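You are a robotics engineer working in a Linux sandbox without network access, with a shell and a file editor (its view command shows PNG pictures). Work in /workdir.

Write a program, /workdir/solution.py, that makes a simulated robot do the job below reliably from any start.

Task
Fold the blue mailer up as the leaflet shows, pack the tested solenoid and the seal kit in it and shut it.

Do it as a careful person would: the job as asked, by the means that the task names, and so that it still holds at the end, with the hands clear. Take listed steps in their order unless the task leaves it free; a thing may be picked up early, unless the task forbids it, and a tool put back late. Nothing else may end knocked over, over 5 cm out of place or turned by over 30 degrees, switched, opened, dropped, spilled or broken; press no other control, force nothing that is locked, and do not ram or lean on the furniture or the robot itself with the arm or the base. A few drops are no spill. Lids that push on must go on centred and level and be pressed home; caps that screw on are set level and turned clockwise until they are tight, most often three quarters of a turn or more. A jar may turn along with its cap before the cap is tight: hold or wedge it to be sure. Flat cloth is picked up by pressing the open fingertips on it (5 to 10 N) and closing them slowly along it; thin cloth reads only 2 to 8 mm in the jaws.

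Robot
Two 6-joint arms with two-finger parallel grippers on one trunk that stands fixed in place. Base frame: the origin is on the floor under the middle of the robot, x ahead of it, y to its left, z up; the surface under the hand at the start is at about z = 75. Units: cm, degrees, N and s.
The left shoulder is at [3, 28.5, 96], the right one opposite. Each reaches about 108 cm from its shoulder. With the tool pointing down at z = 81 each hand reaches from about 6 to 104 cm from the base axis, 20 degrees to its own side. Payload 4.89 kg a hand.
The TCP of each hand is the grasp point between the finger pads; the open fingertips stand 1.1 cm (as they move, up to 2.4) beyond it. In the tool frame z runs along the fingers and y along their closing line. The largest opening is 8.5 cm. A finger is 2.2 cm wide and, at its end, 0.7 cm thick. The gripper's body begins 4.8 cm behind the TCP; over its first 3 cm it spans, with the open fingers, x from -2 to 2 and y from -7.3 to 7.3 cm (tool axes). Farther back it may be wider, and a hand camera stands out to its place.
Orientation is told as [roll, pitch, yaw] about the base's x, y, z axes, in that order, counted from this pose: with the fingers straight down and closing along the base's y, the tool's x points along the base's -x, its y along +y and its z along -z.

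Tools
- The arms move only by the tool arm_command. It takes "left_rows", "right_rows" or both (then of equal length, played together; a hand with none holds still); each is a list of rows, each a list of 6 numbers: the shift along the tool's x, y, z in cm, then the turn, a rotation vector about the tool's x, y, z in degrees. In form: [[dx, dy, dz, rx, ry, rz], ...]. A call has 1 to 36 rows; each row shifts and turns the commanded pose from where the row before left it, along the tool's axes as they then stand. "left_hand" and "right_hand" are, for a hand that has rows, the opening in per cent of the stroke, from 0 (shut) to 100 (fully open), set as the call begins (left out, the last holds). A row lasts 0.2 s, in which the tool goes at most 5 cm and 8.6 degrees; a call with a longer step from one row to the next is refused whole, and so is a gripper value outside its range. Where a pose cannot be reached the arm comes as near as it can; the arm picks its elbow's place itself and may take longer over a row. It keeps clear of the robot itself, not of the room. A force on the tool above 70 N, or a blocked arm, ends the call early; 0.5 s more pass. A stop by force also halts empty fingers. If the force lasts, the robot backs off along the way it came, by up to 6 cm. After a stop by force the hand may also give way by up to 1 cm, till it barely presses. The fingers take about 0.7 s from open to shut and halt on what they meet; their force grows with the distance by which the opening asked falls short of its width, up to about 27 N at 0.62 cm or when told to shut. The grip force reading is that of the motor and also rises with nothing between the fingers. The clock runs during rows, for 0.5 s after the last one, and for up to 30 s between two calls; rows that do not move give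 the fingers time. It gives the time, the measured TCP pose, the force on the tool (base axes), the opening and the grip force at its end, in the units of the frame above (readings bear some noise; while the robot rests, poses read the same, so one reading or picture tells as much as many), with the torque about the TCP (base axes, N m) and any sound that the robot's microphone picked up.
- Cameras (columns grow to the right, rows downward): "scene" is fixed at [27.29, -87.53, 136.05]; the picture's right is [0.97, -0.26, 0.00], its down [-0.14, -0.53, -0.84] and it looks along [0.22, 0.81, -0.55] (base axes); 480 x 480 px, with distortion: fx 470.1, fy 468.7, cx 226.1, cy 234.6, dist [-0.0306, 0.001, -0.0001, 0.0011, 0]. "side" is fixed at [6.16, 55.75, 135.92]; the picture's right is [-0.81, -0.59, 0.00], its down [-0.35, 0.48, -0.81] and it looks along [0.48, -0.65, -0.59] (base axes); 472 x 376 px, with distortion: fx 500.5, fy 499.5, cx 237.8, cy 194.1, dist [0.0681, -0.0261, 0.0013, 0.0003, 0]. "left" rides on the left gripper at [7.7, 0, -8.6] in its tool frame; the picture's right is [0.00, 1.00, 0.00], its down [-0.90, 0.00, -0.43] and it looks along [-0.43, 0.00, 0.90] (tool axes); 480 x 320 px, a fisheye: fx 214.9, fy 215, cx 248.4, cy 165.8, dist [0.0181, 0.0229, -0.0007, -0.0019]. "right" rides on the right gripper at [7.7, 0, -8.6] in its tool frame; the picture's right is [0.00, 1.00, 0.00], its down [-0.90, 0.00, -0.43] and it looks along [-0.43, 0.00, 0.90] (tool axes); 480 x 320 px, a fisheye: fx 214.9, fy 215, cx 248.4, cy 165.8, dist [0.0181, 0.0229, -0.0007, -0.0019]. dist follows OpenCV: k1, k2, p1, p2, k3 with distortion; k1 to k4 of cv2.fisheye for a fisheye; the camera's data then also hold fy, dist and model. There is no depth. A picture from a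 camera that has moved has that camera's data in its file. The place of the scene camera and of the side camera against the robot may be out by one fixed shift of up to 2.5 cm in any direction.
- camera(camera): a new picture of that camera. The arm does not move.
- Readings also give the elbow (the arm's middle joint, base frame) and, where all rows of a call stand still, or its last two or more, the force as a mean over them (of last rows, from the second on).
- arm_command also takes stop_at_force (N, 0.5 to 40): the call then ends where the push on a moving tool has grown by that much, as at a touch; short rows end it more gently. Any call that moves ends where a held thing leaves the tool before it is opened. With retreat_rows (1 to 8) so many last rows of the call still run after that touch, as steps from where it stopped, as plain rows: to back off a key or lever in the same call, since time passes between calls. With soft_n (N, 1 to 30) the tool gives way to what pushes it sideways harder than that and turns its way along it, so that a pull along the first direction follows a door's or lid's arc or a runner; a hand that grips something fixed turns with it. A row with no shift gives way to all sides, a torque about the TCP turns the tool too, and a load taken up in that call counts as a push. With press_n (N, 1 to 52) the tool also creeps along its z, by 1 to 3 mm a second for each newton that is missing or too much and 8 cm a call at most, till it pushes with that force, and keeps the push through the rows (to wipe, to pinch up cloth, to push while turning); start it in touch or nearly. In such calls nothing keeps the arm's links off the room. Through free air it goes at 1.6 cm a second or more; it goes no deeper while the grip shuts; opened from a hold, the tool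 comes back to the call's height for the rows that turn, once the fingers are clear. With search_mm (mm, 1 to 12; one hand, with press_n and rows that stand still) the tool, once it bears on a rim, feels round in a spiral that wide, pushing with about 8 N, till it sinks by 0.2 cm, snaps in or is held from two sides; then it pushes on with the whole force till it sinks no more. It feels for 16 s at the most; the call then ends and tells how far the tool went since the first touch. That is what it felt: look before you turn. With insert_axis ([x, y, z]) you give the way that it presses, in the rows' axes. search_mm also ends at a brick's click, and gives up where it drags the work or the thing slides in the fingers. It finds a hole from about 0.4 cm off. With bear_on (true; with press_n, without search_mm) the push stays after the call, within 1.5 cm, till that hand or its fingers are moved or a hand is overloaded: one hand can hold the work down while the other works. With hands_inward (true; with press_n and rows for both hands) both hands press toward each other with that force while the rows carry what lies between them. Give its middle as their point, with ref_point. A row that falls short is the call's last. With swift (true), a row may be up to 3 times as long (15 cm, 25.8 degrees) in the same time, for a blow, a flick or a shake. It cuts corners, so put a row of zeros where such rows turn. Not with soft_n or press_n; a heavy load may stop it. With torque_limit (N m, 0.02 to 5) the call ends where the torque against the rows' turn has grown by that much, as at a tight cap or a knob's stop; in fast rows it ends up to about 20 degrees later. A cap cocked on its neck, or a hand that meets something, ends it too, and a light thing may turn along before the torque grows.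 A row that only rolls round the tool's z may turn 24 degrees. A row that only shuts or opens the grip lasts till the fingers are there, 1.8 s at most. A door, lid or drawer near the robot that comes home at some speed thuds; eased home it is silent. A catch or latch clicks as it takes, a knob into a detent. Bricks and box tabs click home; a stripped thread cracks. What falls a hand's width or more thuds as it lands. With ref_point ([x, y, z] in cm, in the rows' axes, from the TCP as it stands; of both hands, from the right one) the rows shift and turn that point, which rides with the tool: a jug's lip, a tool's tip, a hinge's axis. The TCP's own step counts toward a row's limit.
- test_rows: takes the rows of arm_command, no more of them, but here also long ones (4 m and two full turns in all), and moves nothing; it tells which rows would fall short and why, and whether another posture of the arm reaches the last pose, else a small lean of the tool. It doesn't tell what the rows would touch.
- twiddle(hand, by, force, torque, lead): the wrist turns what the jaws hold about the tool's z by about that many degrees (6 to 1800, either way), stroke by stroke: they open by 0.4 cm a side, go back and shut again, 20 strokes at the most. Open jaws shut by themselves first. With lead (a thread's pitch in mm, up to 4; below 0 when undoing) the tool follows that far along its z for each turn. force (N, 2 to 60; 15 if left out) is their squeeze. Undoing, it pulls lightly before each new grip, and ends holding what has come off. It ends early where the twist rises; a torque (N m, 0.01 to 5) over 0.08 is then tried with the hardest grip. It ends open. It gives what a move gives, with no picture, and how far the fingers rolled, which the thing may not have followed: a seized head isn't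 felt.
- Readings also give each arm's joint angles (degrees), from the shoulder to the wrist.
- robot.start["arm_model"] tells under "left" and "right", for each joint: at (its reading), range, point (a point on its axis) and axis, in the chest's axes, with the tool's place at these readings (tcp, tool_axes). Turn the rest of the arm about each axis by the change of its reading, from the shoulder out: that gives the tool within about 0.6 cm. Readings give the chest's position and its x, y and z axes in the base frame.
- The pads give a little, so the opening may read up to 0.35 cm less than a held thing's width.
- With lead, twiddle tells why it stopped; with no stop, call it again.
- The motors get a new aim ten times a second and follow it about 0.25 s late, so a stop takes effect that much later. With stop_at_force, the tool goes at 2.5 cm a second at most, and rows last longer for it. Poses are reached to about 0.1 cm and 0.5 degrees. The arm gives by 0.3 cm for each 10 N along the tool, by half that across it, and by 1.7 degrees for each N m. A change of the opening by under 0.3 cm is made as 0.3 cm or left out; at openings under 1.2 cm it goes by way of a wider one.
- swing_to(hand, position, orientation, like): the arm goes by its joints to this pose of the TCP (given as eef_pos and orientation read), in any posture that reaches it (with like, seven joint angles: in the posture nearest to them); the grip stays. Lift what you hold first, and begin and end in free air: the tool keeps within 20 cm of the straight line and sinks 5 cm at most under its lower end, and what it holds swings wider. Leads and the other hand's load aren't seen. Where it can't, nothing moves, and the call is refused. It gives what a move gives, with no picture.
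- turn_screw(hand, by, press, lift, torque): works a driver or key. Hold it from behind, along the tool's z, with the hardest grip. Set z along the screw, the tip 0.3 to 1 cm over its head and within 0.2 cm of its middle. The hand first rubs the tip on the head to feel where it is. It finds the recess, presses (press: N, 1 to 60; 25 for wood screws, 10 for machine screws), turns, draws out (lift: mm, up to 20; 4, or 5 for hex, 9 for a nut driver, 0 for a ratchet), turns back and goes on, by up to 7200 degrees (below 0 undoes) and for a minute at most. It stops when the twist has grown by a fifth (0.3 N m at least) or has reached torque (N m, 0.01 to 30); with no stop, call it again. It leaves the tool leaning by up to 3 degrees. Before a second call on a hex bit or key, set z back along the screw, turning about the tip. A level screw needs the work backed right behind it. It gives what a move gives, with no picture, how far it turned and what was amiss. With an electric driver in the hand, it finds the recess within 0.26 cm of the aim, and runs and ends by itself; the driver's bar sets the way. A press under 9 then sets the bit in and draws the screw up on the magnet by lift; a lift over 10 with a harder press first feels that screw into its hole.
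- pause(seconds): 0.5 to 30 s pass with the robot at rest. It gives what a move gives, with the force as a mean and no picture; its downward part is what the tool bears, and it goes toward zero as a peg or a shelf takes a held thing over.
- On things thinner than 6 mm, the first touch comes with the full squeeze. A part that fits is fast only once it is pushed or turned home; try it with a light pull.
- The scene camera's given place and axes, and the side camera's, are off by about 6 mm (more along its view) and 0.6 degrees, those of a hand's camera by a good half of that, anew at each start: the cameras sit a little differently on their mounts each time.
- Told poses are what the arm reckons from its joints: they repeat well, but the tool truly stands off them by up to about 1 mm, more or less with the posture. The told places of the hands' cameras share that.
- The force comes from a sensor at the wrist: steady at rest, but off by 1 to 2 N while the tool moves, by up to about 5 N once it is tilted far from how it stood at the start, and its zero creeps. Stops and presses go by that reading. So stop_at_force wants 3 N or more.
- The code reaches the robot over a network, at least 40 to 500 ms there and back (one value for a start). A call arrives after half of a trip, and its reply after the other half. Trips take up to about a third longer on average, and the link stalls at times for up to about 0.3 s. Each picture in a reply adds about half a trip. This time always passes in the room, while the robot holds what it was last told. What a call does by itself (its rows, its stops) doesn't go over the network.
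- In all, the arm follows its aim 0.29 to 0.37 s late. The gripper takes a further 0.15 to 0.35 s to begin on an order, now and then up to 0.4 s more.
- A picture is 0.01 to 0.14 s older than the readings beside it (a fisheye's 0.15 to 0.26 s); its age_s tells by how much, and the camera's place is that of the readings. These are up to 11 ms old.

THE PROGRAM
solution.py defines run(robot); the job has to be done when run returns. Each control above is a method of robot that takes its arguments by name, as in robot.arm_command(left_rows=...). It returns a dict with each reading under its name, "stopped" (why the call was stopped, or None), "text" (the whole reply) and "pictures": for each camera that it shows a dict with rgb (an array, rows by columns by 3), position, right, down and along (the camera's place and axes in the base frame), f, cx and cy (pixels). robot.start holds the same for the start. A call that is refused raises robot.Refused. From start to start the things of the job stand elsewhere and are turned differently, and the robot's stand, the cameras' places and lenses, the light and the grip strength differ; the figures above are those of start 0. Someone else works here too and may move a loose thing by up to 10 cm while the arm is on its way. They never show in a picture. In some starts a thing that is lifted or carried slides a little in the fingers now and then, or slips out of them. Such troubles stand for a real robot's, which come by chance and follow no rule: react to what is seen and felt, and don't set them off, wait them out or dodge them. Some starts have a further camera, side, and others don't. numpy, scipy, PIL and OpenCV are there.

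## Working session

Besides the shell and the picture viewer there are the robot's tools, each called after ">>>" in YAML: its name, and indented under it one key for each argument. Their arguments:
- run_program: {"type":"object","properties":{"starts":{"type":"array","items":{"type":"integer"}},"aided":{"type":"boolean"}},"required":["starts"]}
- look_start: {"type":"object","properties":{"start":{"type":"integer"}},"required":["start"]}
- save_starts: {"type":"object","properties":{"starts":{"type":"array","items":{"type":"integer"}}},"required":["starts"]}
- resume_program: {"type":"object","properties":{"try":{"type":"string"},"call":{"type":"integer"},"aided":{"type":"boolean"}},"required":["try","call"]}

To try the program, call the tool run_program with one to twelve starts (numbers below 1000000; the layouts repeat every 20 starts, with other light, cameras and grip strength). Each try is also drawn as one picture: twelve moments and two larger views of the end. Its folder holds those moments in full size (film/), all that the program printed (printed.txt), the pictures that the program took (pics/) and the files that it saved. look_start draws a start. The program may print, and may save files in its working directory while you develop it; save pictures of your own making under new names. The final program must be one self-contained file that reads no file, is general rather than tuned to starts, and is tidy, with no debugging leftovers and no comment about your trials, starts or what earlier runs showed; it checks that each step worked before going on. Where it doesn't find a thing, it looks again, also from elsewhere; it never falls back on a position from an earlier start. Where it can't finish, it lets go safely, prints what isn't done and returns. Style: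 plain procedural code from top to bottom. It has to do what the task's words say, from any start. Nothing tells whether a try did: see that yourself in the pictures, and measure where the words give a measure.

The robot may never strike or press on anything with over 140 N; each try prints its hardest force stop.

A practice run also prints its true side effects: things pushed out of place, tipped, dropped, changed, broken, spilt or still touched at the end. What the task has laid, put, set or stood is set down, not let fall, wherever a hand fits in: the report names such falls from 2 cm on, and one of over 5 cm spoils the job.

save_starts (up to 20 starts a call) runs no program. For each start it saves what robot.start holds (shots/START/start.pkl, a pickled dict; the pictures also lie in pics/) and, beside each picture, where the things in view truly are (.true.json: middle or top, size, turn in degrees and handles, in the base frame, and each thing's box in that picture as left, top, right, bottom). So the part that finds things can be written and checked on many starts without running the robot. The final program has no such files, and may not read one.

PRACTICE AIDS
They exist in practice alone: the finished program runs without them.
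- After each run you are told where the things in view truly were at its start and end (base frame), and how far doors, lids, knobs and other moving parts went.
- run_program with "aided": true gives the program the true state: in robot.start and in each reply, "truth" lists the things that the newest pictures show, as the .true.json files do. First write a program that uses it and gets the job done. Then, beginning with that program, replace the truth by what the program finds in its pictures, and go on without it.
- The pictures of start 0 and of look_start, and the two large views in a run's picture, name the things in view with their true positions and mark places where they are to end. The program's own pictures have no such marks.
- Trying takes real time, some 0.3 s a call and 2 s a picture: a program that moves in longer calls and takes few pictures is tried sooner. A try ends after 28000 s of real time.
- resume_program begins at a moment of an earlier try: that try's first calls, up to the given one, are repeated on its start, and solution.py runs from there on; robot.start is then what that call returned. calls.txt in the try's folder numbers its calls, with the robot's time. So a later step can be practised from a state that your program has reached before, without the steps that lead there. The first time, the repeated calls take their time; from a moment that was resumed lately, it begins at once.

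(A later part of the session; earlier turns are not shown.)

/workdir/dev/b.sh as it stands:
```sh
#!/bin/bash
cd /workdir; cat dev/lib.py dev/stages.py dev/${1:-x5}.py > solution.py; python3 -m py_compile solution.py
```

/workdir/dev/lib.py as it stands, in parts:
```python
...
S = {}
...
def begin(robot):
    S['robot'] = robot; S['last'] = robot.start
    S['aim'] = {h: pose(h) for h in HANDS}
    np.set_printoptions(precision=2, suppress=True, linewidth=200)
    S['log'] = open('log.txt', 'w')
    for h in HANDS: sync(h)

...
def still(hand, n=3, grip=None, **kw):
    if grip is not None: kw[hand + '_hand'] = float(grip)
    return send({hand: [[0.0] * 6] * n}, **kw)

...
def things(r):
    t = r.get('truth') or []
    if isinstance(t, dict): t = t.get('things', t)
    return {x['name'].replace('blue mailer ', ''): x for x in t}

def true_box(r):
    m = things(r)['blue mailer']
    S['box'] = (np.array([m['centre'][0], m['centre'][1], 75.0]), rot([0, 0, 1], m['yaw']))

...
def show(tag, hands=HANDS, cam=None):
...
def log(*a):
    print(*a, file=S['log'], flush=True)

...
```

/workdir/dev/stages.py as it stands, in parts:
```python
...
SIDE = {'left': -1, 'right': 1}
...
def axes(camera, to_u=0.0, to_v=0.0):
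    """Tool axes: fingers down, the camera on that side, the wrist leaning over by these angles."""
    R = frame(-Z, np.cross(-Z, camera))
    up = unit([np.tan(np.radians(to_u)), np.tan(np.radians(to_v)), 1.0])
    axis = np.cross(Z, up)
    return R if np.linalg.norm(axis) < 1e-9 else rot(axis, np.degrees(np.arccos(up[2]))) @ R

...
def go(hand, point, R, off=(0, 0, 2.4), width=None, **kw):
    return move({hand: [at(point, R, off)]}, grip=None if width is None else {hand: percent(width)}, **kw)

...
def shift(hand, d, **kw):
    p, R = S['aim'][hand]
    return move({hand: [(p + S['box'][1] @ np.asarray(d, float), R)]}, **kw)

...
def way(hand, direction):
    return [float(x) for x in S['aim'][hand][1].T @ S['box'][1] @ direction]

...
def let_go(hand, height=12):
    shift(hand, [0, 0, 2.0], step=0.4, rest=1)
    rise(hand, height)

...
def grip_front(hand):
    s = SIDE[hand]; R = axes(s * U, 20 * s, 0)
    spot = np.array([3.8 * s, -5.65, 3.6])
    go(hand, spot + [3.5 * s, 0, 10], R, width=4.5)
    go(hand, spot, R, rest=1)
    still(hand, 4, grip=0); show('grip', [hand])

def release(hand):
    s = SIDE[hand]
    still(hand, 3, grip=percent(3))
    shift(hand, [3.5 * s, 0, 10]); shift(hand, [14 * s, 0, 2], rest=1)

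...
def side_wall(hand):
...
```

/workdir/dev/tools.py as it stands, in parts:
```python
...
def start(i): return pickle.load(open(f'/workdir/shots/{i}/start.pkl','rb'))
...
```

```bash
cd /workdir; cat dev/stages.py; echo ------; cat dev/x5.py; echo ------; cat dev/x6.py; echo -----; cat dev/tools.py; cat dev/show.py
```

```text
U, V, Z = np.eye(3)
SIDE = {'left': -1, 'right': 1}
OTHER = {'left': 'right', 'right': 'left'}

def axes(camera, to_u=0.0, to_v=0.0):
    """Tool axes: fingers down, the camera on that side, the wrist leaning over by these angles."""
    R = frame(-Z, np.cross(-Z, camera))
    up = unit([np.tan(np.radians(to_u)), np.tan(np.radians(to_v)), 1.0])
    axis = np.cross(Z, up)
    return R if np.linalg.norm(axis) < 1e-9 else rot(axis, np.degrees(np.arccos(up[2]))) @ R

def reach(width):
    return np.sqrt(5.7 ** 2 - (width / 2 - 0.53) ** 2) - 3.27

def corner(R, direction, width=0.0):
    d = R.T @ direction
    return np.array([1.1 * np.sign(np.round(d[0], 3)), (width / 2 + 0.43) * np.sign(np.round(d[1], 3)), reach(width)])

def percent(width):
    return float(np.clip(width / 8.52 * 100, 0, 100))

def go(hand, point, R, off=(0, 0, 2.4), width=None, **kw):
    return move({hand: [at(point, R, off)]}, grip=None if width is None else {hand: percent(width)}, **kw)

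def rise(hand, z, **kw):
    p, R = S['aim'][hand]
    move({hand: [(np.array([p[0], p[1], max(p[2], S['box'][0][2] + z)]), R)]}, rest=1)
    S['aim'][hand] = pose(hand)

def shift(hand, d, **kw):
    p, R = S['aim'][hand]
    return move({hand: [(p + S['box'][1] @ np.asarray(d, float), R)]}, **kw)

def park(hand):
    rise(hand, 16)
    move({hand: [(np.array([48, -38 * SIDE[hand], 102.0]), DOWN)]})

def way(hand, direction):
    return [float(x) for x in S['aim'][hand][1].T @ S['box'][1] @ direction]

def bear(hand, push):
    shift(hand, [0, 0, -1.5], step=0.15, stop_at_force=5)
    still(hand, 6, press_n=push, insert_axis=way(hand, -Z), bear_on=True)

def hold(hand, point, R, width=8.52, push=30, height=12):
    off = np.array([0, 0, reach(width)])
    go(hand, [*point, height], R, off, width=width)
    go(hand, [*point, 0.8 + (R @ (off - corner(R, -Z, width)))[2]], R, off, rest=2)
    bear(hand, push)

def let_go(hand, height=12):
    shift(hand, [0, 0, 2.0], step=0.4, rest=1)
    rise(hand, height)

def swing(hinge, out, angle, radius, side=0.0, up=Z):
    a = np.radians(angle)
    return np.asarray(hinge, float) + radius * (np.cos(a) * out + np.sin(a) * up) + side * (np.cos(a) * up - np.sin(a) * out)

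def behind(hinge, out, angle, radius, R, up=Z):
    """Pose of the shut fingertips against the outer face of a panel that stands at this angle."""
    d = R.T @ swing([0, 0, 0], out, angle + 90, 1, up=up)
    return at(swing(hinge, out, angle, radius, -(0.15 + 1.1 * abs(d[0]) + 0.43 * abs(d[1])), up), R)

def span(a, b, by=4):
    return np.linspace(a, b, max(2, int(np.ceil(abs(b - a) / by)) + 1))

def wrap(a, period=360.0):
    return (a + period / 2) % period - period / 2

def heading(v):
    return np.degrees(np.arctan2(v[1], v[0]))

def steer(centre, yaw):
    c, B = S['box']
    turn = wrap(yaw - heading(B[:, 0]))
    options = []
    for su in (-1, 1):
        for sv in (-1, 1):
            a = wrap(heading(B @ [15.25 * su, 6.3 * sv, 0]) - 90)
            if abs(a) <= 92:
                b = np.clip(a + turn, -70, 70)
                options.append((round(abs(a + turn - b)), max(abs(a), abs(b)), su, sv, b - a))
    _, _, su, sv, turn = min(options)
    sign = {'left': 1, 'right': -1}
    spot = lambda h, out, z: at([sign[h] * su * (15.25 + out), sign[h] * sv * (6.3 + out), z], axes(sign[h] * su * U))
    move({h: [spot(h, 1.0, 10)] for h in HANDS}, grip={h: 0 for h in HANDS})
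    move({h: [spot(h, 1.0, 0.6)] for h in HANDS}, rest=1)
    floor = {}
    for h in HANDS:
        shift(h, [0, 0, -1.2], step=0.1, stop_at_force=4)
        floor[h] = where(h)[2] + 0.05
    move({h: [spot(h, 1.0, floor[h]), spot(h, 0, floor[h])] for h in HANDS}, step=0.4, rest=1); show('cornered')
    c1 = np.array([*centre, c[2]]); paths = {h: [] for h in HANDS}
    mid = np.array([0, 8.4, 0])
    for t in np.linspace(0, 1, 13)[1:]:
        Bt = rot(Z, turn * t) @ B
        S['box'] = ((c + B @ mid) * (1 - t) + (c1 + rot(Z, yaw) @ mid) * t - Bt @ mid, Bt)
        for h in HANDS: paths[h].append(spot(h, 0, floor[h]))
    move(paths, step=1.5, turn=4, rest=2); show('steered')
    move({h: [spot(h, 0.5, floor[h] + 0.1), spot(h, 0.5, 10)] for h in HANDS})

def look():
    r = S['robot'].camera(camera='scene'); S['calls'] = S.get('calls', 0) + 1
    if 'blue mailer' in things(r): true_box(r)

def pry(hand, hinge, out, length, camera, push, top):
    """Raise a flat panel by friction: a corner of the fingertips presses on its edge and goes round the crease."""
    R = axes(camera); hinge = np.array([*hinge, 0.0])
    off = np.array([1.1 * np.sign(camera @ -out), 0, 2.4])
    spot = hinge + out * (length + 0.8)
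    go(hand, spot + Z * 10, R, off, width=0)
    go(hand, spot + Z * 0.6, R, off, rest=1)
    shift(hand, [0, 0, -1.2], step=0.1, stop_at_force=4)
    floor = where(hand)[2]
    go(hand, spot + Z * (floor + 0.05), R, off, rest=2)
    shift(hand, -out * 1.8, step=0.1, stop_at_force=4); show('edge', [hand])
    hinge = where(hand, off) - out * length
    still(hand, 8, press_n=push, insert_axis=way(hand, -out)); show('pressed')
    for _ in range(12):
        arm = where(hand, off) - hinge
        angle = np.degrees(np.arctan2(arm[2], arm @ out))
        radial = swing([0, 0, 0], out, angle + 5, 1)
        if angle > top - 4 or force(hand) @ radial < 3: break
        shift(hand, swing([0, 0, 0], out, angle + 95, length * 0.175), step=0.12, press_n=push, insert_axis=way(hand, -radial))
    show('a%.0f' % angle, [hand])
    return angle > top - 4

def back_wall(hand='left'):
    other = OTHER[hand]; s = SIDE[hand]
    hold(other, (-2 * s, -1), axes(-V, 0, -10), push=32)
    pry(hand, (0, 23.11), V, 5.84, -V, 17, 60)
    shift(hand, V * 1.0 + Z * 0.5, step=0.3); rise(hand, 10)
    R = axes(s * U, 0, 20); crease = np.array([0, 23.11, 0.15])
    grab = swing(crease, V, 70, 2.3)
    go(hand, grab + [0, 2.5, 8], R, width=6)
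    go(hand, grab + [0, 2.5, 0], R, rest=1)
    go(hand, grab, R, step=0.3, rest=1)
    still(hand, 2, grip=0); show('gripped', [hand])
    shift(hand, -Z * 2.5, step=0.1, stop_at_force=5); show('seated', [hand])
    off = R.T @ (crease - where(hand, (0, 0, 0))); log('off', off)
    let_go(other); hold(other, (-18 * s, 0), axes(-s * U, -15 * s, 0), push=25)
    hinge = np.array([0, 5.65, 0.15])
    def lid_at(a):
        flap = np.interp(a, [0, 70, 140], [70, 100, 125])
        return at(swing(hinge, V, a, 17.35), axes(s * U, 0, 90 - flap), off)
    move({hand: [lid_at(x) for x in span(0, 143)]}, rest=1); show('bw')
    move({hand: [lid_at(x) for x in span(143, 76)]}, rest=1)
    still(hand, 3, grip=percent(3)); rise(hand, 28); show('free')
    def finger(a):
        return behind(hinge, V, a, 5.6, axes(s * U, 15 * s, np.interp(a, [70, 150], [30, 0])))
    R = axes(s * U, 15 * s, 30)
    move({hand: [at([20 * s, 12, 25], axes(s * U)), at([19 * s, 15, 7], R), at([0, 14, 6], R), finger(60)]}, grip={hand: 0}, rest=1); show('behind')
    overfold(hand, hinge, V, finger, 60)
    shift(hand, V * 5 + Z * 2); shift(hand, s * U * 20); let_go(other); rise(hand, 14); show('free', cam='scene')

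def overfold(hand, hinge, out, finger, begin):
    move({hand: [finger(x) for x in span(begin, 142)]}, step=1, rest=1); show('142')
    aim = 142
    for _ in range(6):
        arm = where(hand) - hinge
        angle = np.degrees(np.arctan2(arm[2] - 0.4, arm @ out))
        if angle > 161 or np.linalg.norm(force(hand)) > 44: break
        by = np.clip(164 - angle, 3, 9); aim += by
        if aim < 160: move({hand: [finger(aim)]}, step=0.3, rest=1)
        else: shift(hand, -Z * 0.09 * by, step=0.3, rest=1)
        show('over%.0f' % angle, [hand])
    move({hand: [finger(x) for x in span(150, 75)]}, step=1, rest=1); show('back')

def push_back(distance):
    spot = lambda h, out, z, d=0: at([SIDE[h] * (15.25 + out), -6.3 - out + d, z], axes(SIDE[h] * U))
    move({h: [spot(h, 1.0, 10)] for h in HANDS}, grip={h: 0 for h in HANDS})
    move({h: [spot(h, 1.0, 0.6)] for h in HANDS}, rest=1)
    floor = {}
    for h in HANDS:
        shift(h, [0, 0, -1.2], step=0.1, stop_at_force=4)
        floor[h] = where(h)[2] + 0.05
    move({h: [spot(h, 1.0, floor[h]), spot(h, 0, floor[h])] for h in HANDS}, step=0.4, rest=1)
    move({h: [spot(h, 0, floor[h], distance)] for h in HANDS}, step=1, rest=2); show('pushed')
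    move({h: [spot(h, 0.5, floor[h] + 0.1, distance), spot(h, 0.5, 10, distance)] for h in HANDS}, rest=1)

def front_wall(hand='left'):
    other = OTHER[hand]; s = SIDE[hand]
    hold(other, (-1.0 * s, 2.6), axes(-V, -20 * s, -10), width=0, push=32); show('hold')
    held = where(other)
    pry(hand, (2.5 * s, -5.65), -V, 6.45, -V, 17, 66)
    shift(hand, -V * 1.0 + Z * 0.5, step=0.3); rise(hand, 9); show('off')
    follow(other, held)
    hinge = np.array([4.5 * s, -5.65, 0.15])
    def finger(a):
        return behind(hinge, -V, a, np.interp(a, [60, 140], [5.0, 5.3]), axes(-V, 22 * s, np.interp(a, [60, 130], [-25, -8])))
    R = axes(-V, 22 * s, -25)
    move({hand: [at([4.5 * s, -14, 7], R), at([4.5 * s, -13, 1.6], R), at([4.5 * s, -11.8, 1.6], R), finger(60)]}, step=1, rest=1); show('hooked')
    overfold(hand, hinge, -V, finger, 60)
    shift(hand, -V * 2.5); rise(hand, 12); let_go(other); show('free')

def follow(hand, held):
    c, B = S['box']
    S['box'] = (c + B @ ((where(hand) - held) * [1, 1, 0]), B)

def ears(hand):
    s = SIDE[hand]
    for e in (1, -1):
        def finger(a):
            hinge = np.array([9 * s, 5.68 * e, np.interp(a, [0, 90, 150], [2.0, 1.6, 1.1])])
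            inward = np.interp(a, [-10, 25, 90, 140, 172], [0, 8, 8, 14, 19] if e > 0 else [0, 0, 0, 2, 10])
            R = axes(-V, s * np.interp(a, [100, 140, 172], [42, 30, 20]), -e * inward)
            return behind(hinge, s * U, a, 4.0, R, up=-e * V)
        R = axes(-V, 42 * s, 0)
        move({hand: [at([22 * s, 11.8 * e, 11], R), at([12.2 * s, 11.8 * e, 2.0], R)]}, grip={hand: 0}, rest=1)
        a0 = -10
        for a in (130, 172, 75):
            move({hand: [finger(x) for x in span(a0, a, 8)]}, step=1, rest=1); show('ear%d' % a, [hand]); a0 = a
        shift(hand, s * U * 10 + Z * 9, rest=1); show('free', [hand])

def grip_front(hand):
    s = SIDE[hand]; R = axes(s * U, 20 * s, 0)
    spot = np.array([3.8 * s, -5.65, 3.6])
    go(hand, spot + [3.5 * s, 0, 10], R, width=4.5)
    go(hand, spot, R, rest=1)
    still(hand, 4, grip=0); show('grip', [hand])

def release(hand):
    s = SIDE[hand]
    still(hand, 3, grip=percent(3))
    shift(hand, [3.5 * s, 0, 10]); shift(hand, [14 * s, 0, 2], rest=1)

def turned(aim, point, axis, angle):
    c, B = S['box']; pivot = c + B @ point; Q = rot(B @ axis, angle)
    return pivot + Q @ (aim[0] - pivot), Q @ aim[1]

def side_wall(hand):
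    other = OTHER[hand]; s = SIDE[hand]; out = s * U
    hinge = 9.33 * out + 0.15 * Z
    level = S['aim'][other]
    R = axes(-V, 55 * s, 0); side = (0, s * 1.05, -0.2)
    move({hand: [at(out * 30 + Z * 12, R), at(out * 27 + Z * 3.4, R, side)]}, grip={hand: 0})
    move({other: [turned(level, -9.33 * out, -s * V, a) for a in (4, 8.5)]}, step=0.6, rest=1); show('tilted')
    go(hand, out * 22.1 + Z * 3.4, R, side, step=1, rest=1); show('under', [hand])
    move({other: [turned(level, -9.33 * out, -s * V, 4), level]}, step=0.6, rest=1); show('level')
    move({hand: [at(swing(hinge, out, a, 13.3), R, side) for a in span(16, 52)]}, step=1, rest=1); show('lifted', [hand])
    def finger(wall, top, flap, lean, width=0.0, radius=3.2):
        knee = swing(swing(hinge, out, wall, 6.5), out, wall + top, 0.67)
        return at(swing(knee, out, wall + top + flap, radius, -0.15), axes(-V, lean * s, 0), (0, s * (width / 2 + 0.35), reach(width)))
    a = np.array([55, 8, 8, 50.0])
    for b in ([90, 10, 8, 35], [90, 50, 8, 20]):
        move({hand: [finger(*x) for x in np.linspace(a, b, 8)]}, step=1, rest=1); show(str(b)); a = b
    for w in (1.5, 3, 4.4):
        move({hand: [finger(*a, w)]}, grip={hand: percent(w)}, step=0.5, rest=1)
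    show('open', [hand])
    b = [90, 85, 8, 0]
    move({hand: [finger(*x, w) for x in np.linspace(a, b, 6)[1:]]}, step=1, rest=1); show('over', [hand])
    R = axes(-V)
    for z in (5.5, 4.2, 3.0):
        go(hand, out * (9.55 - w / 2) + Z * z, R, (0, 0, reach(w)), step=0.5, rest=1); show('down', [hand])
    for w in (3.2, 2.2, 1.5):
        go(hand, out * (9.5 - w / 2) + Z * 2.2, R, (0, 0, reach(w)), width=w, step=0.5, rest=2); show('close', [hand])
    go(hand, out * 9.0 + Z * 2.2, R, width=0, rest=4); show('pinched', cam=hand)
    still(hand, 4, grip=percent(3)); show('opened')
    rise(hand, 12); show('free', cam=hand)
------
EDGE={53.2:35.3,42.0:25.3,42.8:30.3}
def run(robot):
    begin(robot); true_box(robot.start)
    edge=EDGE[S['box'][0][0]]
    steer((edge+2.5+5.65,0),-90); look()
    back_wall(); look()
    push_back(50-S['box'][0][0]); look()
    front_wall(); park('right'); look()
    hold_base('left'); ears('right'); show('end',cam='scene')
    side_wall('right')
------

def run(robot):
    begin(robot); true_box(robot.start); show('start')
    rise('left',14); shift('left',-U*16); rise('right',14)
    grip_front('right'); ears('left'); release('right')
    grip_front('left'); ears('right'); show('end')
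    side_wall('right')
-----
import json, glob, pickle, numpy as np, cv2
def loadpic(path):
    d=json.load(open(path[:-4]+'.json'))
    for k in ('position','right','down','along','dist'): d[k]=np.array(d[k],float)
    d['rgb']=cv2.imread(path)[:,:,::-1].copy()
    return d
def project(pic,P):
    P=np.asarray(P,float); sh=P.shape[:-1]; P=P.reshape(-1,3)-pic['position']
    x,y,z=P@pic['right'],P@pic['down'],P@pic['along']
    k=pic['dist']
    if pic['model']=='fisheye':
        r=np.hypot(x,y)+1e-9; th=np.arctan2(r,z); t2=th*th
        td=th*(1+t2*(k[0]+t2*(k[1]+t2*(k[2]+t2*k[3]))))
        u,v=td*x/r,td*y/r
    else:
        z=np.maximum(z,1e-3); a,b=x/z,y/z; r2=a*a+b*b; g=1+r2*(k[0]+r2*(k[1]+r2*k[4]))
        u=a*g+2*k[2]*a*b+k[3]*(r2+2*a*a); v=b*g+k[2]*(r2+2*b*b)+2*k[3]*a*b
    return np.stack([pic['f']*u+pic['cx'],pic['fy']*v+pic['cy']],-1).reshape(*sh,2)
def rays(pic,uv):
    uv=np.asarray(uv,float).reshape(-1,1,2)
    K=np.array([[pic['f'],0,pic['cx']],[0,pic['fy'],pic['cy']],[0,0,1]])
    n=(cv2.fisheye.undistortPoints(uv,K,pic['dist']) if pic['model']=='fisheye' else cv2.undistortPoints(uv,K,pic['dist'])).reshape(-1,2)
    d=n[:,:1]*pic['right']+n[:,1:]*pic['down']+pic['along']
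    return d/np.linalg.norm(d,axis=1,keepdims=True)
def onplane(pic,uv,z):
    d=rays(pic,uv); return pic['position']+d*((z-pic['position'][2])/d[:,2:])
def truth(i):
    T={}
    for f in glob.glob(f'/workdir/shots/{i}/pics/*.true.json'):
        for t in json.load(open(f))['things']: T[t['name']]=t
    return T
def start(i): return pickle.load(open(f'/workdir/shots/{i}/start.pkl','rb'))
def ortho(pic,x0,x1,y0,y1,res,z=75):
    X,Y=np.meshgrid(np.arange(x1,x0,-res),np.arange(y1,y0,-res),indexing='ij')
    uv=project(pic,np.stack([X,Y,X*0+z],-1)).astype(np.float32)
    return cv2.remap(pic['rgb'],uv[...,0],uv[...,1],cv2.INTER_CUBIC)
def tile(ims,n,w=None,h=None):
    if w: ims=[cv2.resize(i,(w,h),interpolation=cv2.INTER_AREA if i.shape[1]>w else cv2.INTER_CUBIC) for i in ims]
    ims=list(ims)
    while len(ims)%n: ims.append(ims[0]*0)
    return np.vstack([np.hstack(ims[i:i+n]) for i in range(0,len(ims),n)])
def save(p,im): cv2.imwrite(p,np.ascontiguousarray(im[:,:,::-1]))
import sys; sys.path.insert(0,'/workdir/dev')
from tools import *
import os,argparse
ap=argparse.ArgumentParser(); ap.add_argument('files',nargs='*'); ap.add_argument('-n',type=int,default=3); ap.add_argument('-s',type=float,default=1.0); ap.add_argument('-o',default='/workdir/v/a.png'); ap.add_argument('-c',default=None)
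a=ap.parse_args()
ims=[]
for f in a.files:
    im=cv2.imread(f)
    if 'left.png' in f or 'right.png' in f: im=im[::-1,::-1]
    if a.c:
        x0,y0,x1,y1=map(int,a.c.split(',')); im=im[y0:y1,x0:x1]
    im=cv2.resize(im,None,fx=a.s,fy=a.s,interpolation=cv2.INTER_CUBIC if a.s>1 else cv2.INTER_AREA)
    cv2.putText(im,os.path.basename(f)[:-4],(3,14),0,.5,(0,255,255),1); ims.append(im)
H=max(i.shape[0] for i in ims); W=max(i.shape[1] for i in ims)
ims=[cv2.copyMakeBorder(i,0,H-i.shape[0],0,W-i.shape[1],0) for i in ims]
cv2.imwrite(a.o,tile(ims,min(a.n,len(ims))))
```

```bash
cd /workdir; ls start0 start0/pics; ls runs | tail -5; ls runs/030_start14; cat runs/030_start14/log.txt | tail -30; cat dev/last.sh
```

```text
start0:
pics

start0/pics:
000_left.json
000_left.png
000_right.json
000_right.png
000_scene.json
000_scene.png
000_side.json
000_side.png
026_start14
027_start14
028_start14
029_start14
030_start14
calls.txt
film
film.png
log.txt
pics
printed.txt
s001_pinched_right.png
s002_free_right.png
solution.py
#15 ear75 | l -10.7,-1.9,1.7 F0,-0,1 || LFE=90
#16 free | l -20.7,-1.9,10.7 F0,-1,1 ||
#22 grip | l -3.8,-5.7,3.5 F-0,-1,1 w0.29 ||
#24 ear130 | r 7.3,2.0,1.4 F0,-2,2 || BW=90 RBE=127
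#25 ear172 | r 5.3,3.9,1.1 F0,-2,2 || BW=85 RBE=170
#26 ear75 | r 10.9,2.1,1.6 F-2,-3,2 || RBE=90
#27 free | r 20.9,2.1,10.7 F-1,-3,2 ||
#29 ear130 | r 7.4,-1.9,1.3 F0,-2,1 || RFE=126
#30 ear172 | r 5.4,-3.9,1.1 F0,0,-1 || RFE=170
#31 ear75 | r 10.7,-2.1,1.6 F-1,-3,1 || RFE=89
#32 free | r 20.7,-2.0,10.6 F-1,-3,1 ||
#32 end | l -3.8,-5.7,3.5 F-0,-0,1 w0.29 | r 20.7,-2.0,10.6 F-1,-3,1 ||
#34 tilted | l -4.4,-5.7,4.4 F1,-1,1 w0.29 | r 25.4,-0.0,1.0 F-2,-5,2 || LOW=8 box [50.3, 0.2, 76.6] -91 tilt 8
#35 under | r 20.5,-0.0,1.0 F-2,-5,2 || box [50.3, 0.2, 76.6] -91 tilt 8
#36 level | l -3.8,-5.8,3.6 F-0,-1,4 w0.29 | r 20.5,0.0,1.0 F-1,-5,1 || LOW=1 RIW=5 ROW=10 RWT=5 box [50.2, 0.1, 75.2] -91
#37 lifted | r 15.9,0.0,8.3 F-1,-4,1 || RIW=7 ROW=49 RWT=8
#38 [90, 10, 8, 35] | l -3.8,-5.8,3.6 F-0,-0,4 w0.29 | r 8.6,0.1,10.2 F2,-2,1 || ROW=90
#39 [90, 50, 8, 20] | l -3.9,-5.8,3.5 F-1,0,3 w0.29 | r 6.5,0.1,8.9 F2,-1,2 || RIW=12 RWT=43
#42 open | r 8.5,-0.0,7.9 F0,-0,2 w4.39 || RIW=10 RWT=46
#43 over | r 8.0,0.0,6.6 F1,-0,2 w4.39 || RWT=83
#44 down | r 7.3,0.0,5.4 F1,0,4 w4.45 || RIW=18 RWT=91
#45 down | r 7.3,0.0,4.1 F0,1,2 w4.39 || RIW=32 RWT=94
#46 down | r 7.3,0.0,2.9 F-1,0,2 w4.39 || RIW=40 RWT=96
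   !!STOP 47 stopped in row 4 (right hand): the held thing left the tool; the commanded pose is now the measured one [[-0.8, 0.4, 2.7], [0.6, 1.1, 1.7]]
#47 close | r 7.8,0.1,2.2 F-1,1,2 w3.25 STOP stopped in row 4 (right hand): the held thing left the tool; the commanded pose is now the measured one || RIW=56 ROW=89
#48 close | r 8.3,-0.0,2.3 F-3,1,1 w2.37 || RIW=65
#49 close | r 8.7,-0.0,2.4 F-3,0,5 w1.61 || RIW=97 RWT=75
#50 pinched | l -3.8,-5.8,3.5 F2,-0,1 w0.29 | r 9.0,-0.0,2.4 F-2,-2,8 w0.91 || RIW=110 RWT=70
#52 opened | l -3.8,-5.8,3.5 F0,-0,0 w0.29 | r 9.0,-0.0,2.5 F0,0,0 w3.04 || RIW=102 RWT=78
#53 free | l -3.8,-5.8,3.5 F0,0,0 w0.29 | r 9.0,0.0,9.4 F0,1,0 w3.04 ||
#!/bin/bash
ls -d /workdir/runs/* | tail -${1:-1} | head -1
```

View /workdir/start0/pics/000_scene.png

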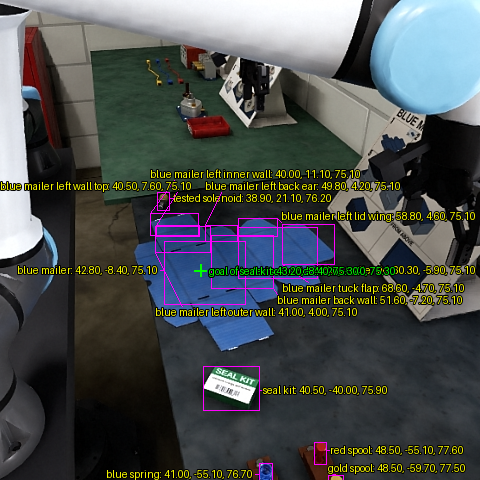

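```bash
cd /workdir; tail -3 runs/030_start14/calls.txt; cat > dev/x6.py <<'EOF'

def run(robot):
    begin(robot); true_box(robot.start); show('start')
    shift('right', U*12+Z*4)
    release('left'); show('released', cam='scene')
    grip_front('right')
    side_wall('left')
    shift('left', -U*14+Z*4)
    release('right'); show('released', cam='scene')
EOF
dev/b.sh x6
```

```text
148 335.3 s arm_command
149 336.6 s arm_command
150 336.7 s camera
```

>>> resume_program:
  try: "030_start14"
  call: 150
  aided: true

```text
start 14: the program ran to its end; ended at 395 s after 35 calls; force stops 0; side effects: none; picture: runs/031_start14/film.png
truly, at the start (base frame, cm): blue mailer middle [53.2, -4.6, 75.1], turned -94.0 degrees; tested solenoid middle [44.4, 29.2, 76.2], turned -102.0 degrees; blue mailer inside top [53.6, -4.6, 75.3], turned -94.0 degrees; seal kit middle [63.7, -27.4, 75.9], turned 180.0 degrees; red spool middle [53.5, -45.1, 77.6], turned -90.0 degrees; gold spool middle [53.5, -49.7, 77.5], turned -90.0 degrees; blue mailer left inner wall middle [54.5, 15.1, 75.1], turned to 0.0 degrees (shut 90.0, open 0.0); black spool middle [53.5, -54.3, 77.4], turned -90.0 degrees; blue mailer left wall top middle [54.3, 11.5, 75.1], turned to 0.0 degrees (shut 90.0, open 0.0); blue mailer left outer wall middle [54.0, 8.0, 75.1], turned to -0.0 degrees (shut 90.0, open 0.0); blue spring middle [46.0, -45.1, 76.7], turned -90.0 degrees; blue mailer left front ear middle [45.2, 7.4, 75.1], turned to -0.0 degrees (shut 90.0, open 0.0); blue mailer right inner wall middle [52.0, -24.3, 75.1], turned to 0.0 degrees (shut 90.0, open 0.0); blue mailer left back ear middle [62.7, 6.3, 75.1], turned to 0.0 degrees (shut 90.0, open 0.0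); silver spool middle [53.5, -58.9, 77.3], turned -90.0 degrees; green spring middle [46.0, -49.7, 76.6], turned -90.0 degrees
truly, at the end (base frame, cm): blue mailer middle [50.2, 0.2, 75.1], turned -91.0 degrees; tested solenoid middle [44.4, 29.2, 76.2], turned -102.0 degrees; blue mailer inside top [50.6, 0.2, 75.3], turned -91.0 degrees; seal kit middle [63.7, -27.4, 75.9], turned 180.0 degrees; blue mailer left lid wing middle [56.7, 10.6, 87.1], turned to 4.7 degrees (shut 90.0, open 0.0); blue mailer left wall top middle [50.3, 9.2, 81.7], turned to 79.7 degrees (shut 90.0, open 0.0); blue mailer right lid wing middle [56.4, -10.6, 87.1], turned to 0.9 degrees (shut 90.0, open 0.0); blue mailer right wall top middle [50.0, -8.8, 81.7], turned to 79.4 degrees (shut 90.0, open 0.0); blue mailer left outer wall middle [50.3, 9.5, 78.4], turned to 89.6 degrees (shut 90.0, open 0.0); blue mailer left inner wall middle [50.3, 8.8, 78.6], turned to 99.6 degrees (shut 90.0, open 0.0); blue mailer left front ear middle [47.2, 9.2, 78.3], turned to 89.5 degrees (shut 90.0, open 0.0); blue mailer right front ear middle [46.9, -8.8, 78.3], turned to 89.5 degrees (shut 90.0, open 0.0); blue mailer right outer wall middle [50.0, -9.2, 78.4], turned to 89.7 degrees (shut 90.0, open 0.0); blue mailer right inner wall middle [50.0, -8.5, 78.6], turned to 99.9 degrees (shut 90.0, open 0.0); blue mailer right back ear middle [53.4, -8.9, 78.4], turned to 89.5 degrees (shut 90.0, open 0.0); blue mailer lid middle [56.7, 0.0, 87.1], turned to -0.3 degrees (shut 90.0, open 0.0)
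truly, parts that move: blue mailer left inner wall turns from 90 (shut) to 0 (open) degrees: 0 at the start, 0 to 108.9 on the way, 99.6 at the end; blue mailer left wall top turns from 90 (shut) to 0 (open) degrees: 0 at the start, 0 to 99.1 on the way, 79.7 at the end; blue mailer left outer wall turns from 90 (shut) to 0 (open) degrees: -0 at the start, -0 to 90.4 on the way, 89.6 at the end; blue mailer left front ear turns from 90 (shut) to 0 (open) degrees: -0 at the start, -36.4 to 171.2 on the way, 89.5 at the end; blue mailer right inner wall turns from 90 (shut) to 0 (open) degrees: 0 at the start, 0 to 109.7 on the way, 99.9 at the end; blue mailer left back ear turns from 90 (shut) to 0 (open) degrees: 0 at the start, -37.7 to 169.8 on the way, 89.5 at the end; blue mailer lid turns from 90 (shut) to 0 (open) degrees: 0.8 at the start, -0.8 to 0.8 on the way, -0.3 at the end; blue mailer back wall turns from 90 (shut) to 0 (open) degrees: 85.8 at the start, 80.9 to 90.5 on the way, 86.1 at the end
```

```bash
cd /workdir; cat $(dev/last.sh)/log.txt; ls $(dev/last.sh); python3 dev/show.py -n 2 -s 1.3 $(dev/last.sh)/s00*.png
```

```text
#0 start | l -3.8,-5.7,3.5 F0,-0,0 w0.29 | r 9.0,0.1,9.4 F0,1,0 w3.04 || BW=86 FW=90 LBE=89 LFE=90 RBE=90 RFE=90 RIW=101 ROW=90 RWT=78 box [50.2, 0.1, 75.2] -91
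#4 released | l -21.3,-5.7,15.5 F1,-1,0 w2.99 | r 21.0,0.2,13.4 F-0,1,-0 w3.04 || LLW=5
#8 grip | r 3.8,-5.7,3.6 F-0,-1,1 w0.29 ||
#10 tilted | l -25.5,-0.0,1.1 F-1,-1,2 | r 4.4,-5.7,4.4 F-1,-2,0 w0.29 || box [50.2, 0.1, 76.6] -91 tilt 9
#11 under | l -20.6,-0.1,1.1 F-0,-1,1 || box [50.2, 0.1, 76.6] -91 tilt 9
#12 level | l -20.6,-0.1,1.1 F-0,-1,1 | r 3.9,-5.7,3.6 F1,-1,2 w0.29 || LIW=5 LOW=11 LWT=6 box [50.2, 0.1, 75.2] -91
#13 lifted | l -16.0,0.0,8.2 F-1,-2,0 || LIW=7 LOW=49 LWT=8
#14 [90, 10, 8, 35] | l -8.7,0.1,10.2 F-1,-0,1 | r 3.9,-5.7,3.6 F1,-1,2 w0.29 || LOW=90
#15 [90, 50, 8, 20] | l -6.6,0.0,8.9 F-1,-0,3 | r 3.9,-5.7,3.6 F1,-0,-0 w0.29 || LBE=90 LIW=13 LWT=42
#18 open | l -8.5,-0.0,7.9 F-1,-0,2 w4.39 || LIW=9 LWT=46
#19 over | l -8.0,-0.0,6.5 F-0,-0,2 w4.39 || LWT=82
#20 down | l -7.4,-0.0,5.3 F0,0,2 w4.39 || LWT=98
#21 down | l -7.3,-0.0,4.1 F0,0,2 w4.39 || LIW=24
#22 down | l -7.4,-0.0,2.8 F1,0,3 w4.45 || LIW=36
#23 close | l -7.9,-0.0,2.1 F2,1,2 w3.25 || LIW=53
#24 close | l -8.4,0.0,2.2 F0,-0,1 w2.29 || LIW=70 LWT=93
#25 close | l -8.7,-0.0,2.4 F1,-0,3 w1.69 || LIW=95 LWT=76
#26 pinched | l -9.0,-0.0,2.4 F-2,1,5 w0.91 | r 3.8,-5.7,3.6 F1,-2,0 w0.29 || LIW=109 LWT=71
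#28 opened | l -9.0,-0.0,2.4 F0,0,0 w2.99 | r 3.8,-5.7,3.6 F-0,-1,1 w0.29 || LIW=100 LWT=79
#29 free | l -9.1,-0.1,9.4 F0,0,0 w2.99 | r 3.8,-5.7,3.6 F-0,-1,1 w0.29 ||
#34 released | l -23.0,-0.1,13.4 F-0,0,0 w2.99 | r 21.3,-5.6,15.5 F-1,-1,0 w2.99 ||
calls.txt
film
film.png
log.txt
pics
printed.txt
s001_released_scene.png
s002_pinched_left.png
s003_free_left.png
s004_released_scene.png
solution.py
```

View /workdir/v/a.png

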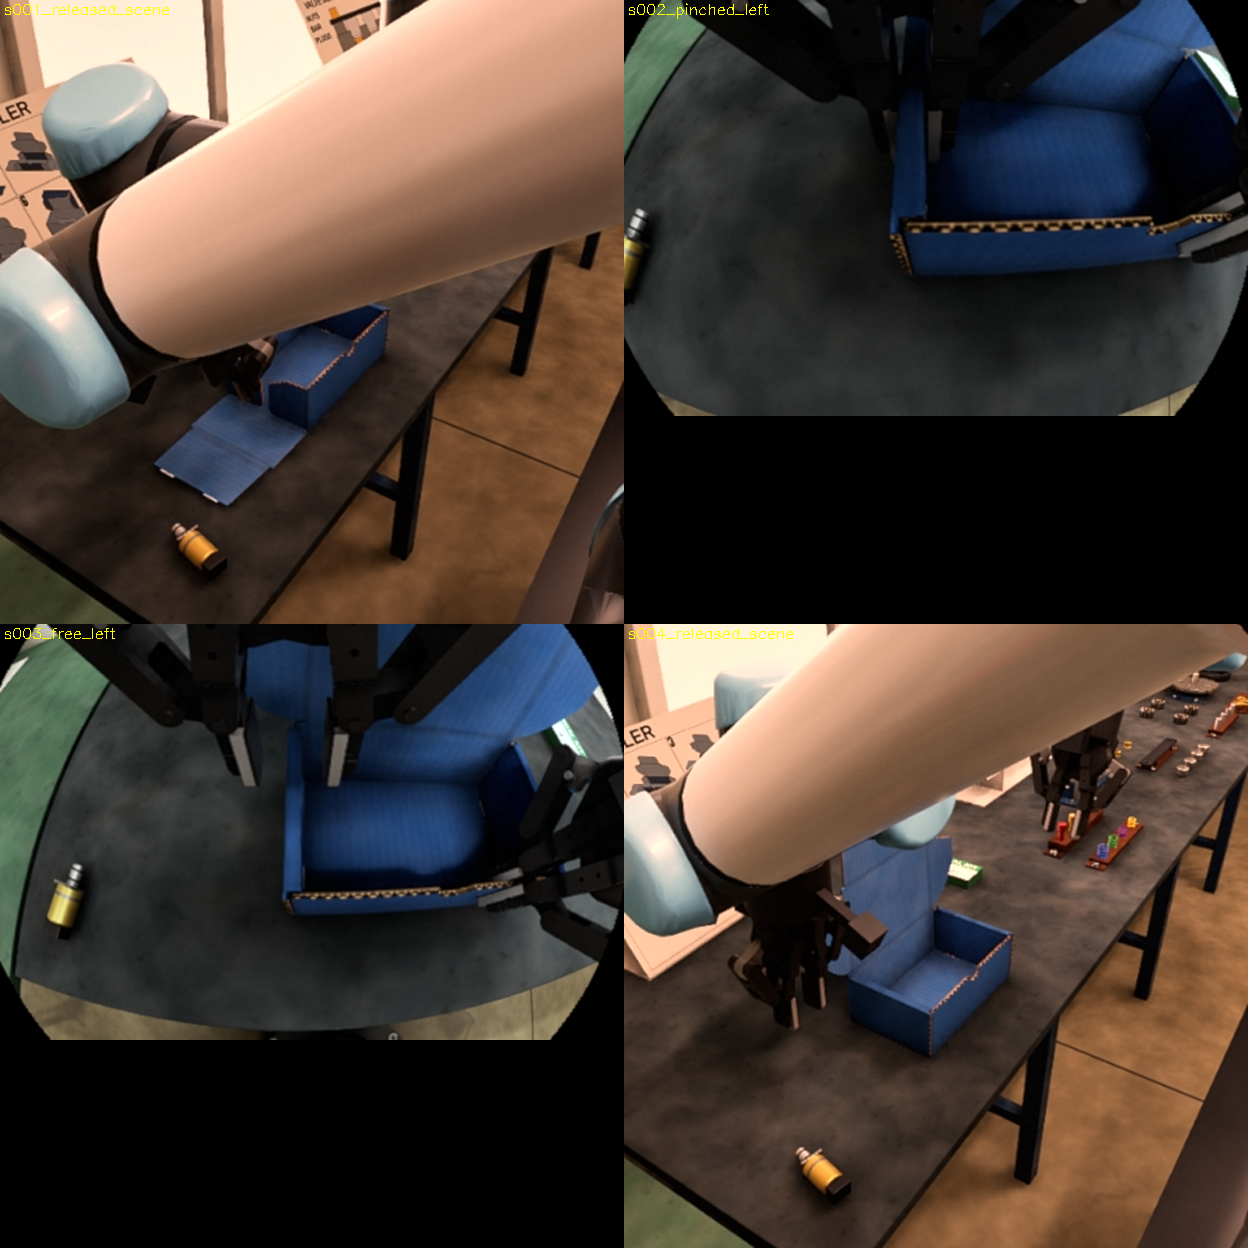

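```bash
cd /workdir; tail -1 runs/031_start14/calls.txt; cat > dev/x6.py <<'EOF'

def run(robot):
    begin(robot); true_box(robot.start); show('start')
    log(list(robot.start.keys()))
    for hand in ('right',):
        s = SIDE[hand]
        R = axes(-V, 0, -15)
        go(hand, [9.0*s, 0, 12], R, width=0)
        go(hand, [9.0*s, 0, 7.8], R, rest=2)
        shift(hand, [0,0,-1.5], step=0.1, stop_at_force=4); show('touch',[hand])
        for f in (8, 16, 25, 35):
            still(hand, 6, press_n=f, insert_axis=way(hand,-Z)); show('press',[hand])
            log([(n, t['now']) for n,t in things(S['last']).items() if 'now' in t and n.startswith('right') and 'wall' in n])
        log(S['last']['text'][:1500]); log({k:v for k,v in S['last'].items() if k not in ('text','truth','pictures')})
        let_go(hand); show('free',[hand], cam='right')
        log([(n, t['now']) for n,t in things(S['last']).items() if 'now' in t])
EOF
dev/b.sh x6
```

```text
185 395.2 s camera
```

>>> resume_program:
  try: "031_start14"
  call: 185
  aided: true

```text
start 14: the program ran to its end; ended at 413 s after 10 calls; force stops 0; side effects: none; picture: runs/032_start14/film.png
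truly, at the start (base frame, cm): blue mailer middle [53.2, -4.6, 75.1], turned -94.0 degrees; tested solenoid middle [44.4, 29.2, 76.2], turned -102.0 degrees; blue mailer inside top [53.6, -4.6, 75.3], turned -94.0 degrees; seal kit middle [63.7, -27.4, 75.9], turned 180.0 degrees; red spool middle [53.5, -45.1, 77.6], turned -90.0 degrees; gold spool middle [53.5, -49.7, 77.5], turned -90.0 degrees; blue mailer left inner wall middle [54.5, 15.1, 75.1], turned to 0.0 degrees (shut 90.0, open 0.0); black spool middle [53.5, -54.3, 77.4], turned -90.0 degrees; blue mailer left wall top middle [54.3, 11.5, 75.1], turned to 0.0 degrees (shut 90.0, open 0.0); blue mailer left outer wall middle [54.0, 8.0, 75.1], turned to -0.0 degrees (shut 90.0, open 0.0); blue spring middle [46.0, -45.1, 76.7], turned -90.0 degrees; blue mailer left front ear middle [45.2, 7.4, 75.1], turned to -0.0 degrees (shut 90.0, open 0.0); blue mailer right inner wall middle [52.0, -24.3, 75.1], turned to 0.0 degrees (shut 90.0, open 0.0); blue mailer left back ear middle [62.7, 6.3, 75.1], turned to 0.0 degrees (shut 90.0, open 0.0); silver spool middle [53.5, -58.9, 77.3], turned -90.0 degrees; green spring middle [46.0, -49.7, 76.6], turned -90.0 degrees
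truly, at the end (base frame, cm): blue mailer middle [50.2, 0.1, 75.1], turned -91.0 degrees; tested solenoid middle [44.4, 29.2, 76.2], turned -102.0 degrees; blue mailer inside top [50.6, 0.1, 75.3], turned -91.0 degrees; seal kit middle [63.7, -27.4, 75.9], turned 180.0 degrees; blue mailer right wall top middle [50.0, -8.9, 81.6], turned to 93.1 degrees (shut 90.0, open 0.0); blue mailer right lid wing middle [55.7, -10.6, 87.2], turned to 0.9 degrees (shut 90.0, open 0.0); blue mailer right outer wall middle [50.0, -9.2, 78.4], turned to 89.6 degrees (shut 90.0, open 0.0); blue mailer right inner wall middle [50.0, -8.5, 78.4], turned to 86.3 degrees (shut 90.0, open 0.0); blue mailer right back ear middle [53.2, -8.9, 78.3], turned to 89.5 degrees (shut 90.0, open 0.0); blue mailer lid middle [56.0, 0.0, 87.1], turned to -0.3 degrees (shut 90.0, open 0.0); blue mailer front wall middle [44.5, 0.2, 78.4], turned to 90.3 degrees (shut 90.0, open 0.0); blue mailer back wall middle [55.8, 0.0, 78.4], turned to 89.3 degrees (shut 90.0, open 0.0); blue mailer tuck flap middle [56.0, 0.0, 95.5], turned to 3.4 degrees (shut 90.0, open 0.0); blue mailer left lid wing middle [56.0, 10.6, 87.2], turned to 4.7 degrees (shut 90.0, open 0.0); blue mailer left wall top middle [50.3, 9.1, 81.7], turned to 80.3 degrees (shut 90.0, open 0.0); blue mailer left outer wall middle [50.3, 9.5, 78.4], turned to 89.6 degrees (shut 90.0, open 0.0)
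truly, parts that move: blue mailer left inner wall turns from 90 (shut) to 0 (open) degrees: 0 at the start, 0 to 108.9 on the way, 99.6 at the end; blue mailer left wall top turns from 90 (shut) to 0 (open) degrees: 0 at the start, 0 to 99.1 on the way, 80.3 at the end; blue mailer left outer wall turns from 90 (shut) to 0 (open) degrees: -0 at the start, -0 to 90.4 on the way, 89.6 at the end; blue mailer left front ear turns from 90 (shut) to 0 (open) degrees: -0 at the start, -0 to 90.1 on the way, 89.5 at the end; blue mailer right inner wall turns from 90 (shut) to 0 (open) degrees: 0 at the start, 0 to 101.2 on the way, 86.3 at the end; blue mailer left back ear turns from 90 (shut) to 0 (open) degrees: 0 at the start, 0 to 90.1 on the way, 89.5 at the end; blue mailer right wall top turns from 90 (shut) to 0 (open) degrees: 78 at the start, 78 to 94.1 on the way, 93.1 at the end; blue mailer front wall turns from 90 (shut) to 0 (open) degrees: 90.1 at the start, 89.8 to 90.4 on the way, 90.3 at the end
```

```bash
cd /workdir; cat $(dev/last.sh)/log.txt
```

```text
#0 start | l -22.9,-0.1,13.4 F0,0,0 w2.99 | r 21.4,-5.6,15.5 F-1,-1,0 w2.99 || LBE=90 LFE=90 LIW=100 LLW=5 LOW=90 LWT=80 RBE=90 RIW=100 ROW=90 RWT=79 box [50.2, 0.2, 75.1] -91
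['stopped', 'text', 't', 'left_eef_pos', 'left_orientation', 'left_wrist_force', 'left_moment', 'left_grip_width', 'left_finger_force', 'left_joint angles', 'left_elbow', 'right_eef_pos', 'right_orientation', 'right_wrist_force', 'right_moment', 'right_grip_width', 'right_finger_force', 'right_joint angles', 'right_elbow', 'chest position', 'chest axes', 'taken', 'truth', 'pictures', 'arm_model']
   SOUND 3 heard: click, click
#3 touch | r 8.9,0.0,7.2 F0,1,2 STOP touch || BW=88 FW=90 TF=3
#4 press | r 8.9,0.0,7.1 F1,-0,8 ||
[('right wall top', 80.4), ('right inner wall', 98.9), ('right outer wall', 89.7)]
#5 press | r 8.9,0.0,7.1 F0,-1,17 || RIW=96 RWT=84
[('right wall top', 83.5), ('right inner wall', 95.8), ('right outer wall', 89.7)]
#6 press | r 8.9,0.0,7.0 F0,-2,24 || RIW=90 RWT=90
[('right wall top', 90.5), ('right inner wall', 89.9), ('right outer wall', 90.0)]
   SOUND 7 heard: click, click
#7 press | r 8.8,0.0,7.0 F1,-4,36 || RIW=86 RWT=94
[('right wall top', 94.1), ('right outer wall', 90.4), ('right inner wall', 86.3)]
t: 410.0
left_eef_pos: [50.42, 23.12, 90.82]
left_orientation: [0.3, 0.3, -1.0]
left_wrist_force: [0.2, 0.0, 0.2]
left_mean force: [0.22, 0.0, 0.17]
left_moment: [0.01, 0.02, 0.01]
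left_grip_width: 2.99
left_finger_force: 0.0
left_joint angles: [7.0, 6.7, 0.0, 119.5, 125.9, 90.3, 6.0]
left_elbow: [10.89, 40.69, 138.18]
right_eef_pos: [49.42, -8.62, 84.33]
right_orientation: [0.4, -15.3, -1.0]
right_wrist_force: [-4.5, -1.2, 35.9]
right_mean force: [-4.26, -0.64, 33.58]
right_moment: [0.03, 0.4, 0.01]
right_grip_width: 0.0
right_finger_force: 34.3
right_joint angles: [26.3, 19.4, 0.0, 122.4, 155.6, 96.6, 26.5]
right_elbow: [18.31, -35.09, 136.11]
right joints allow a turn about the tool's z of: [140.0, -200.0]
chest position: [-0.06, 0.03, 95.99]
chest axes: [[1.0, 0.0, 0.0007], [0.0, 1.0, -0.0001], [-0.0007, 0.0001, 1.0]]
heard: click, click
{'stopped': None, 't': 410.0, 'left_eef_pos': [50.42, 23.12, 90.82], 'left_orientation': [0.3, 0.3, -1.0], 'left_wrist_force': [0.2, 0.0, 0.2], 'left_mean force': [0.22, 0.0, 0.17], 'left_moment': [0.01, 0.02, 0.01], 'left_grip_width': 2.99, 'left_finger_force': 0.0, 'left_joint angles': [7.0, 6.7, 0.0, 119.5, 125.9, 90.3, 6.0], 'left_elbow': [10.89, 40.69, 138.18], 'right_eef_pos': [49.42, -8.62, 84.33], 'right_orientation': [0.4, -15.3, -1.0], 'right_wrist_force': [-4.5, -1.2, 35.9], 'right_mean force': [-4.26, -0.64, 33.58], 'right_moment': [0.03, 0.4, 0.01], 'right_grip_width': 0.0, 'right_finger_force': 34.3, 'right_joint angles': [26.3, 19.4, 0.0, 122.4, 155.6, 96.6, 26.5], 'right_elbow': [18.31, -35.09, 136.11], "right joints allow a turn about the tool's z of": [140.0, -200.0], 'chest position': [-0.06, 0.03, 95.99], 'chest axes': [[1.0, 0.0, 0.0007], [0.0, 1.0, -0.0001], [-0.0007, 0.0001, 1.0]], 'heard': 'click, click'}
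#9 free | r 9.0,-0.0,9.6 F0,1,1 ||
[('right wall top', 93.1), ('right lid wing', 0.9), ('right outer wall', 89.6), ('right inner wall', 86.3), ('right back ear', 89.5), ('lid', -0.3), ('front wall', 90.3), ('back wall', 89.3), ('tuck flap', 3.4), ('left lid wing', 4.7), ('left wall top', 80.3), ('left outer wall', 89.6)]
```

```bash
cd /workdir; cat > dev/x6.py <<'EOF'

def run(robot):
    begin(robot); true_box(robot.start); show('start')
    shift('right', U*12+Z*4)
    for hand in ('left','right'):
        s = SIDE[hand]
        R = axes(-V, 0, -15)
        go(hand, [9.0*s, 0, 12], R, width=0)
        go(hand, [9.0*s, 0, 7.8], R, rest=2)
        shift(hand, [0,0,-1.5], step=0.1, stop_at_force=4); show('touch',[hand])
        for f in ((8, 12, 16, 20, 24, 28, 32, 36, 40) if hand=='left' else (20,40)):
            still(hand, 6, press_n=f, insert_axis=way(hand,-Z)); show('press',[hand])
        let_go(hand); show('free',[hand], cam=hand)
        shift(hand, s*U*12+Z*4)
        log([(n, t['now']) for n,t in things(S['last']).items() if 'now' in t])
EOF
dev/b.sh x6
```

```text
(no output)
```

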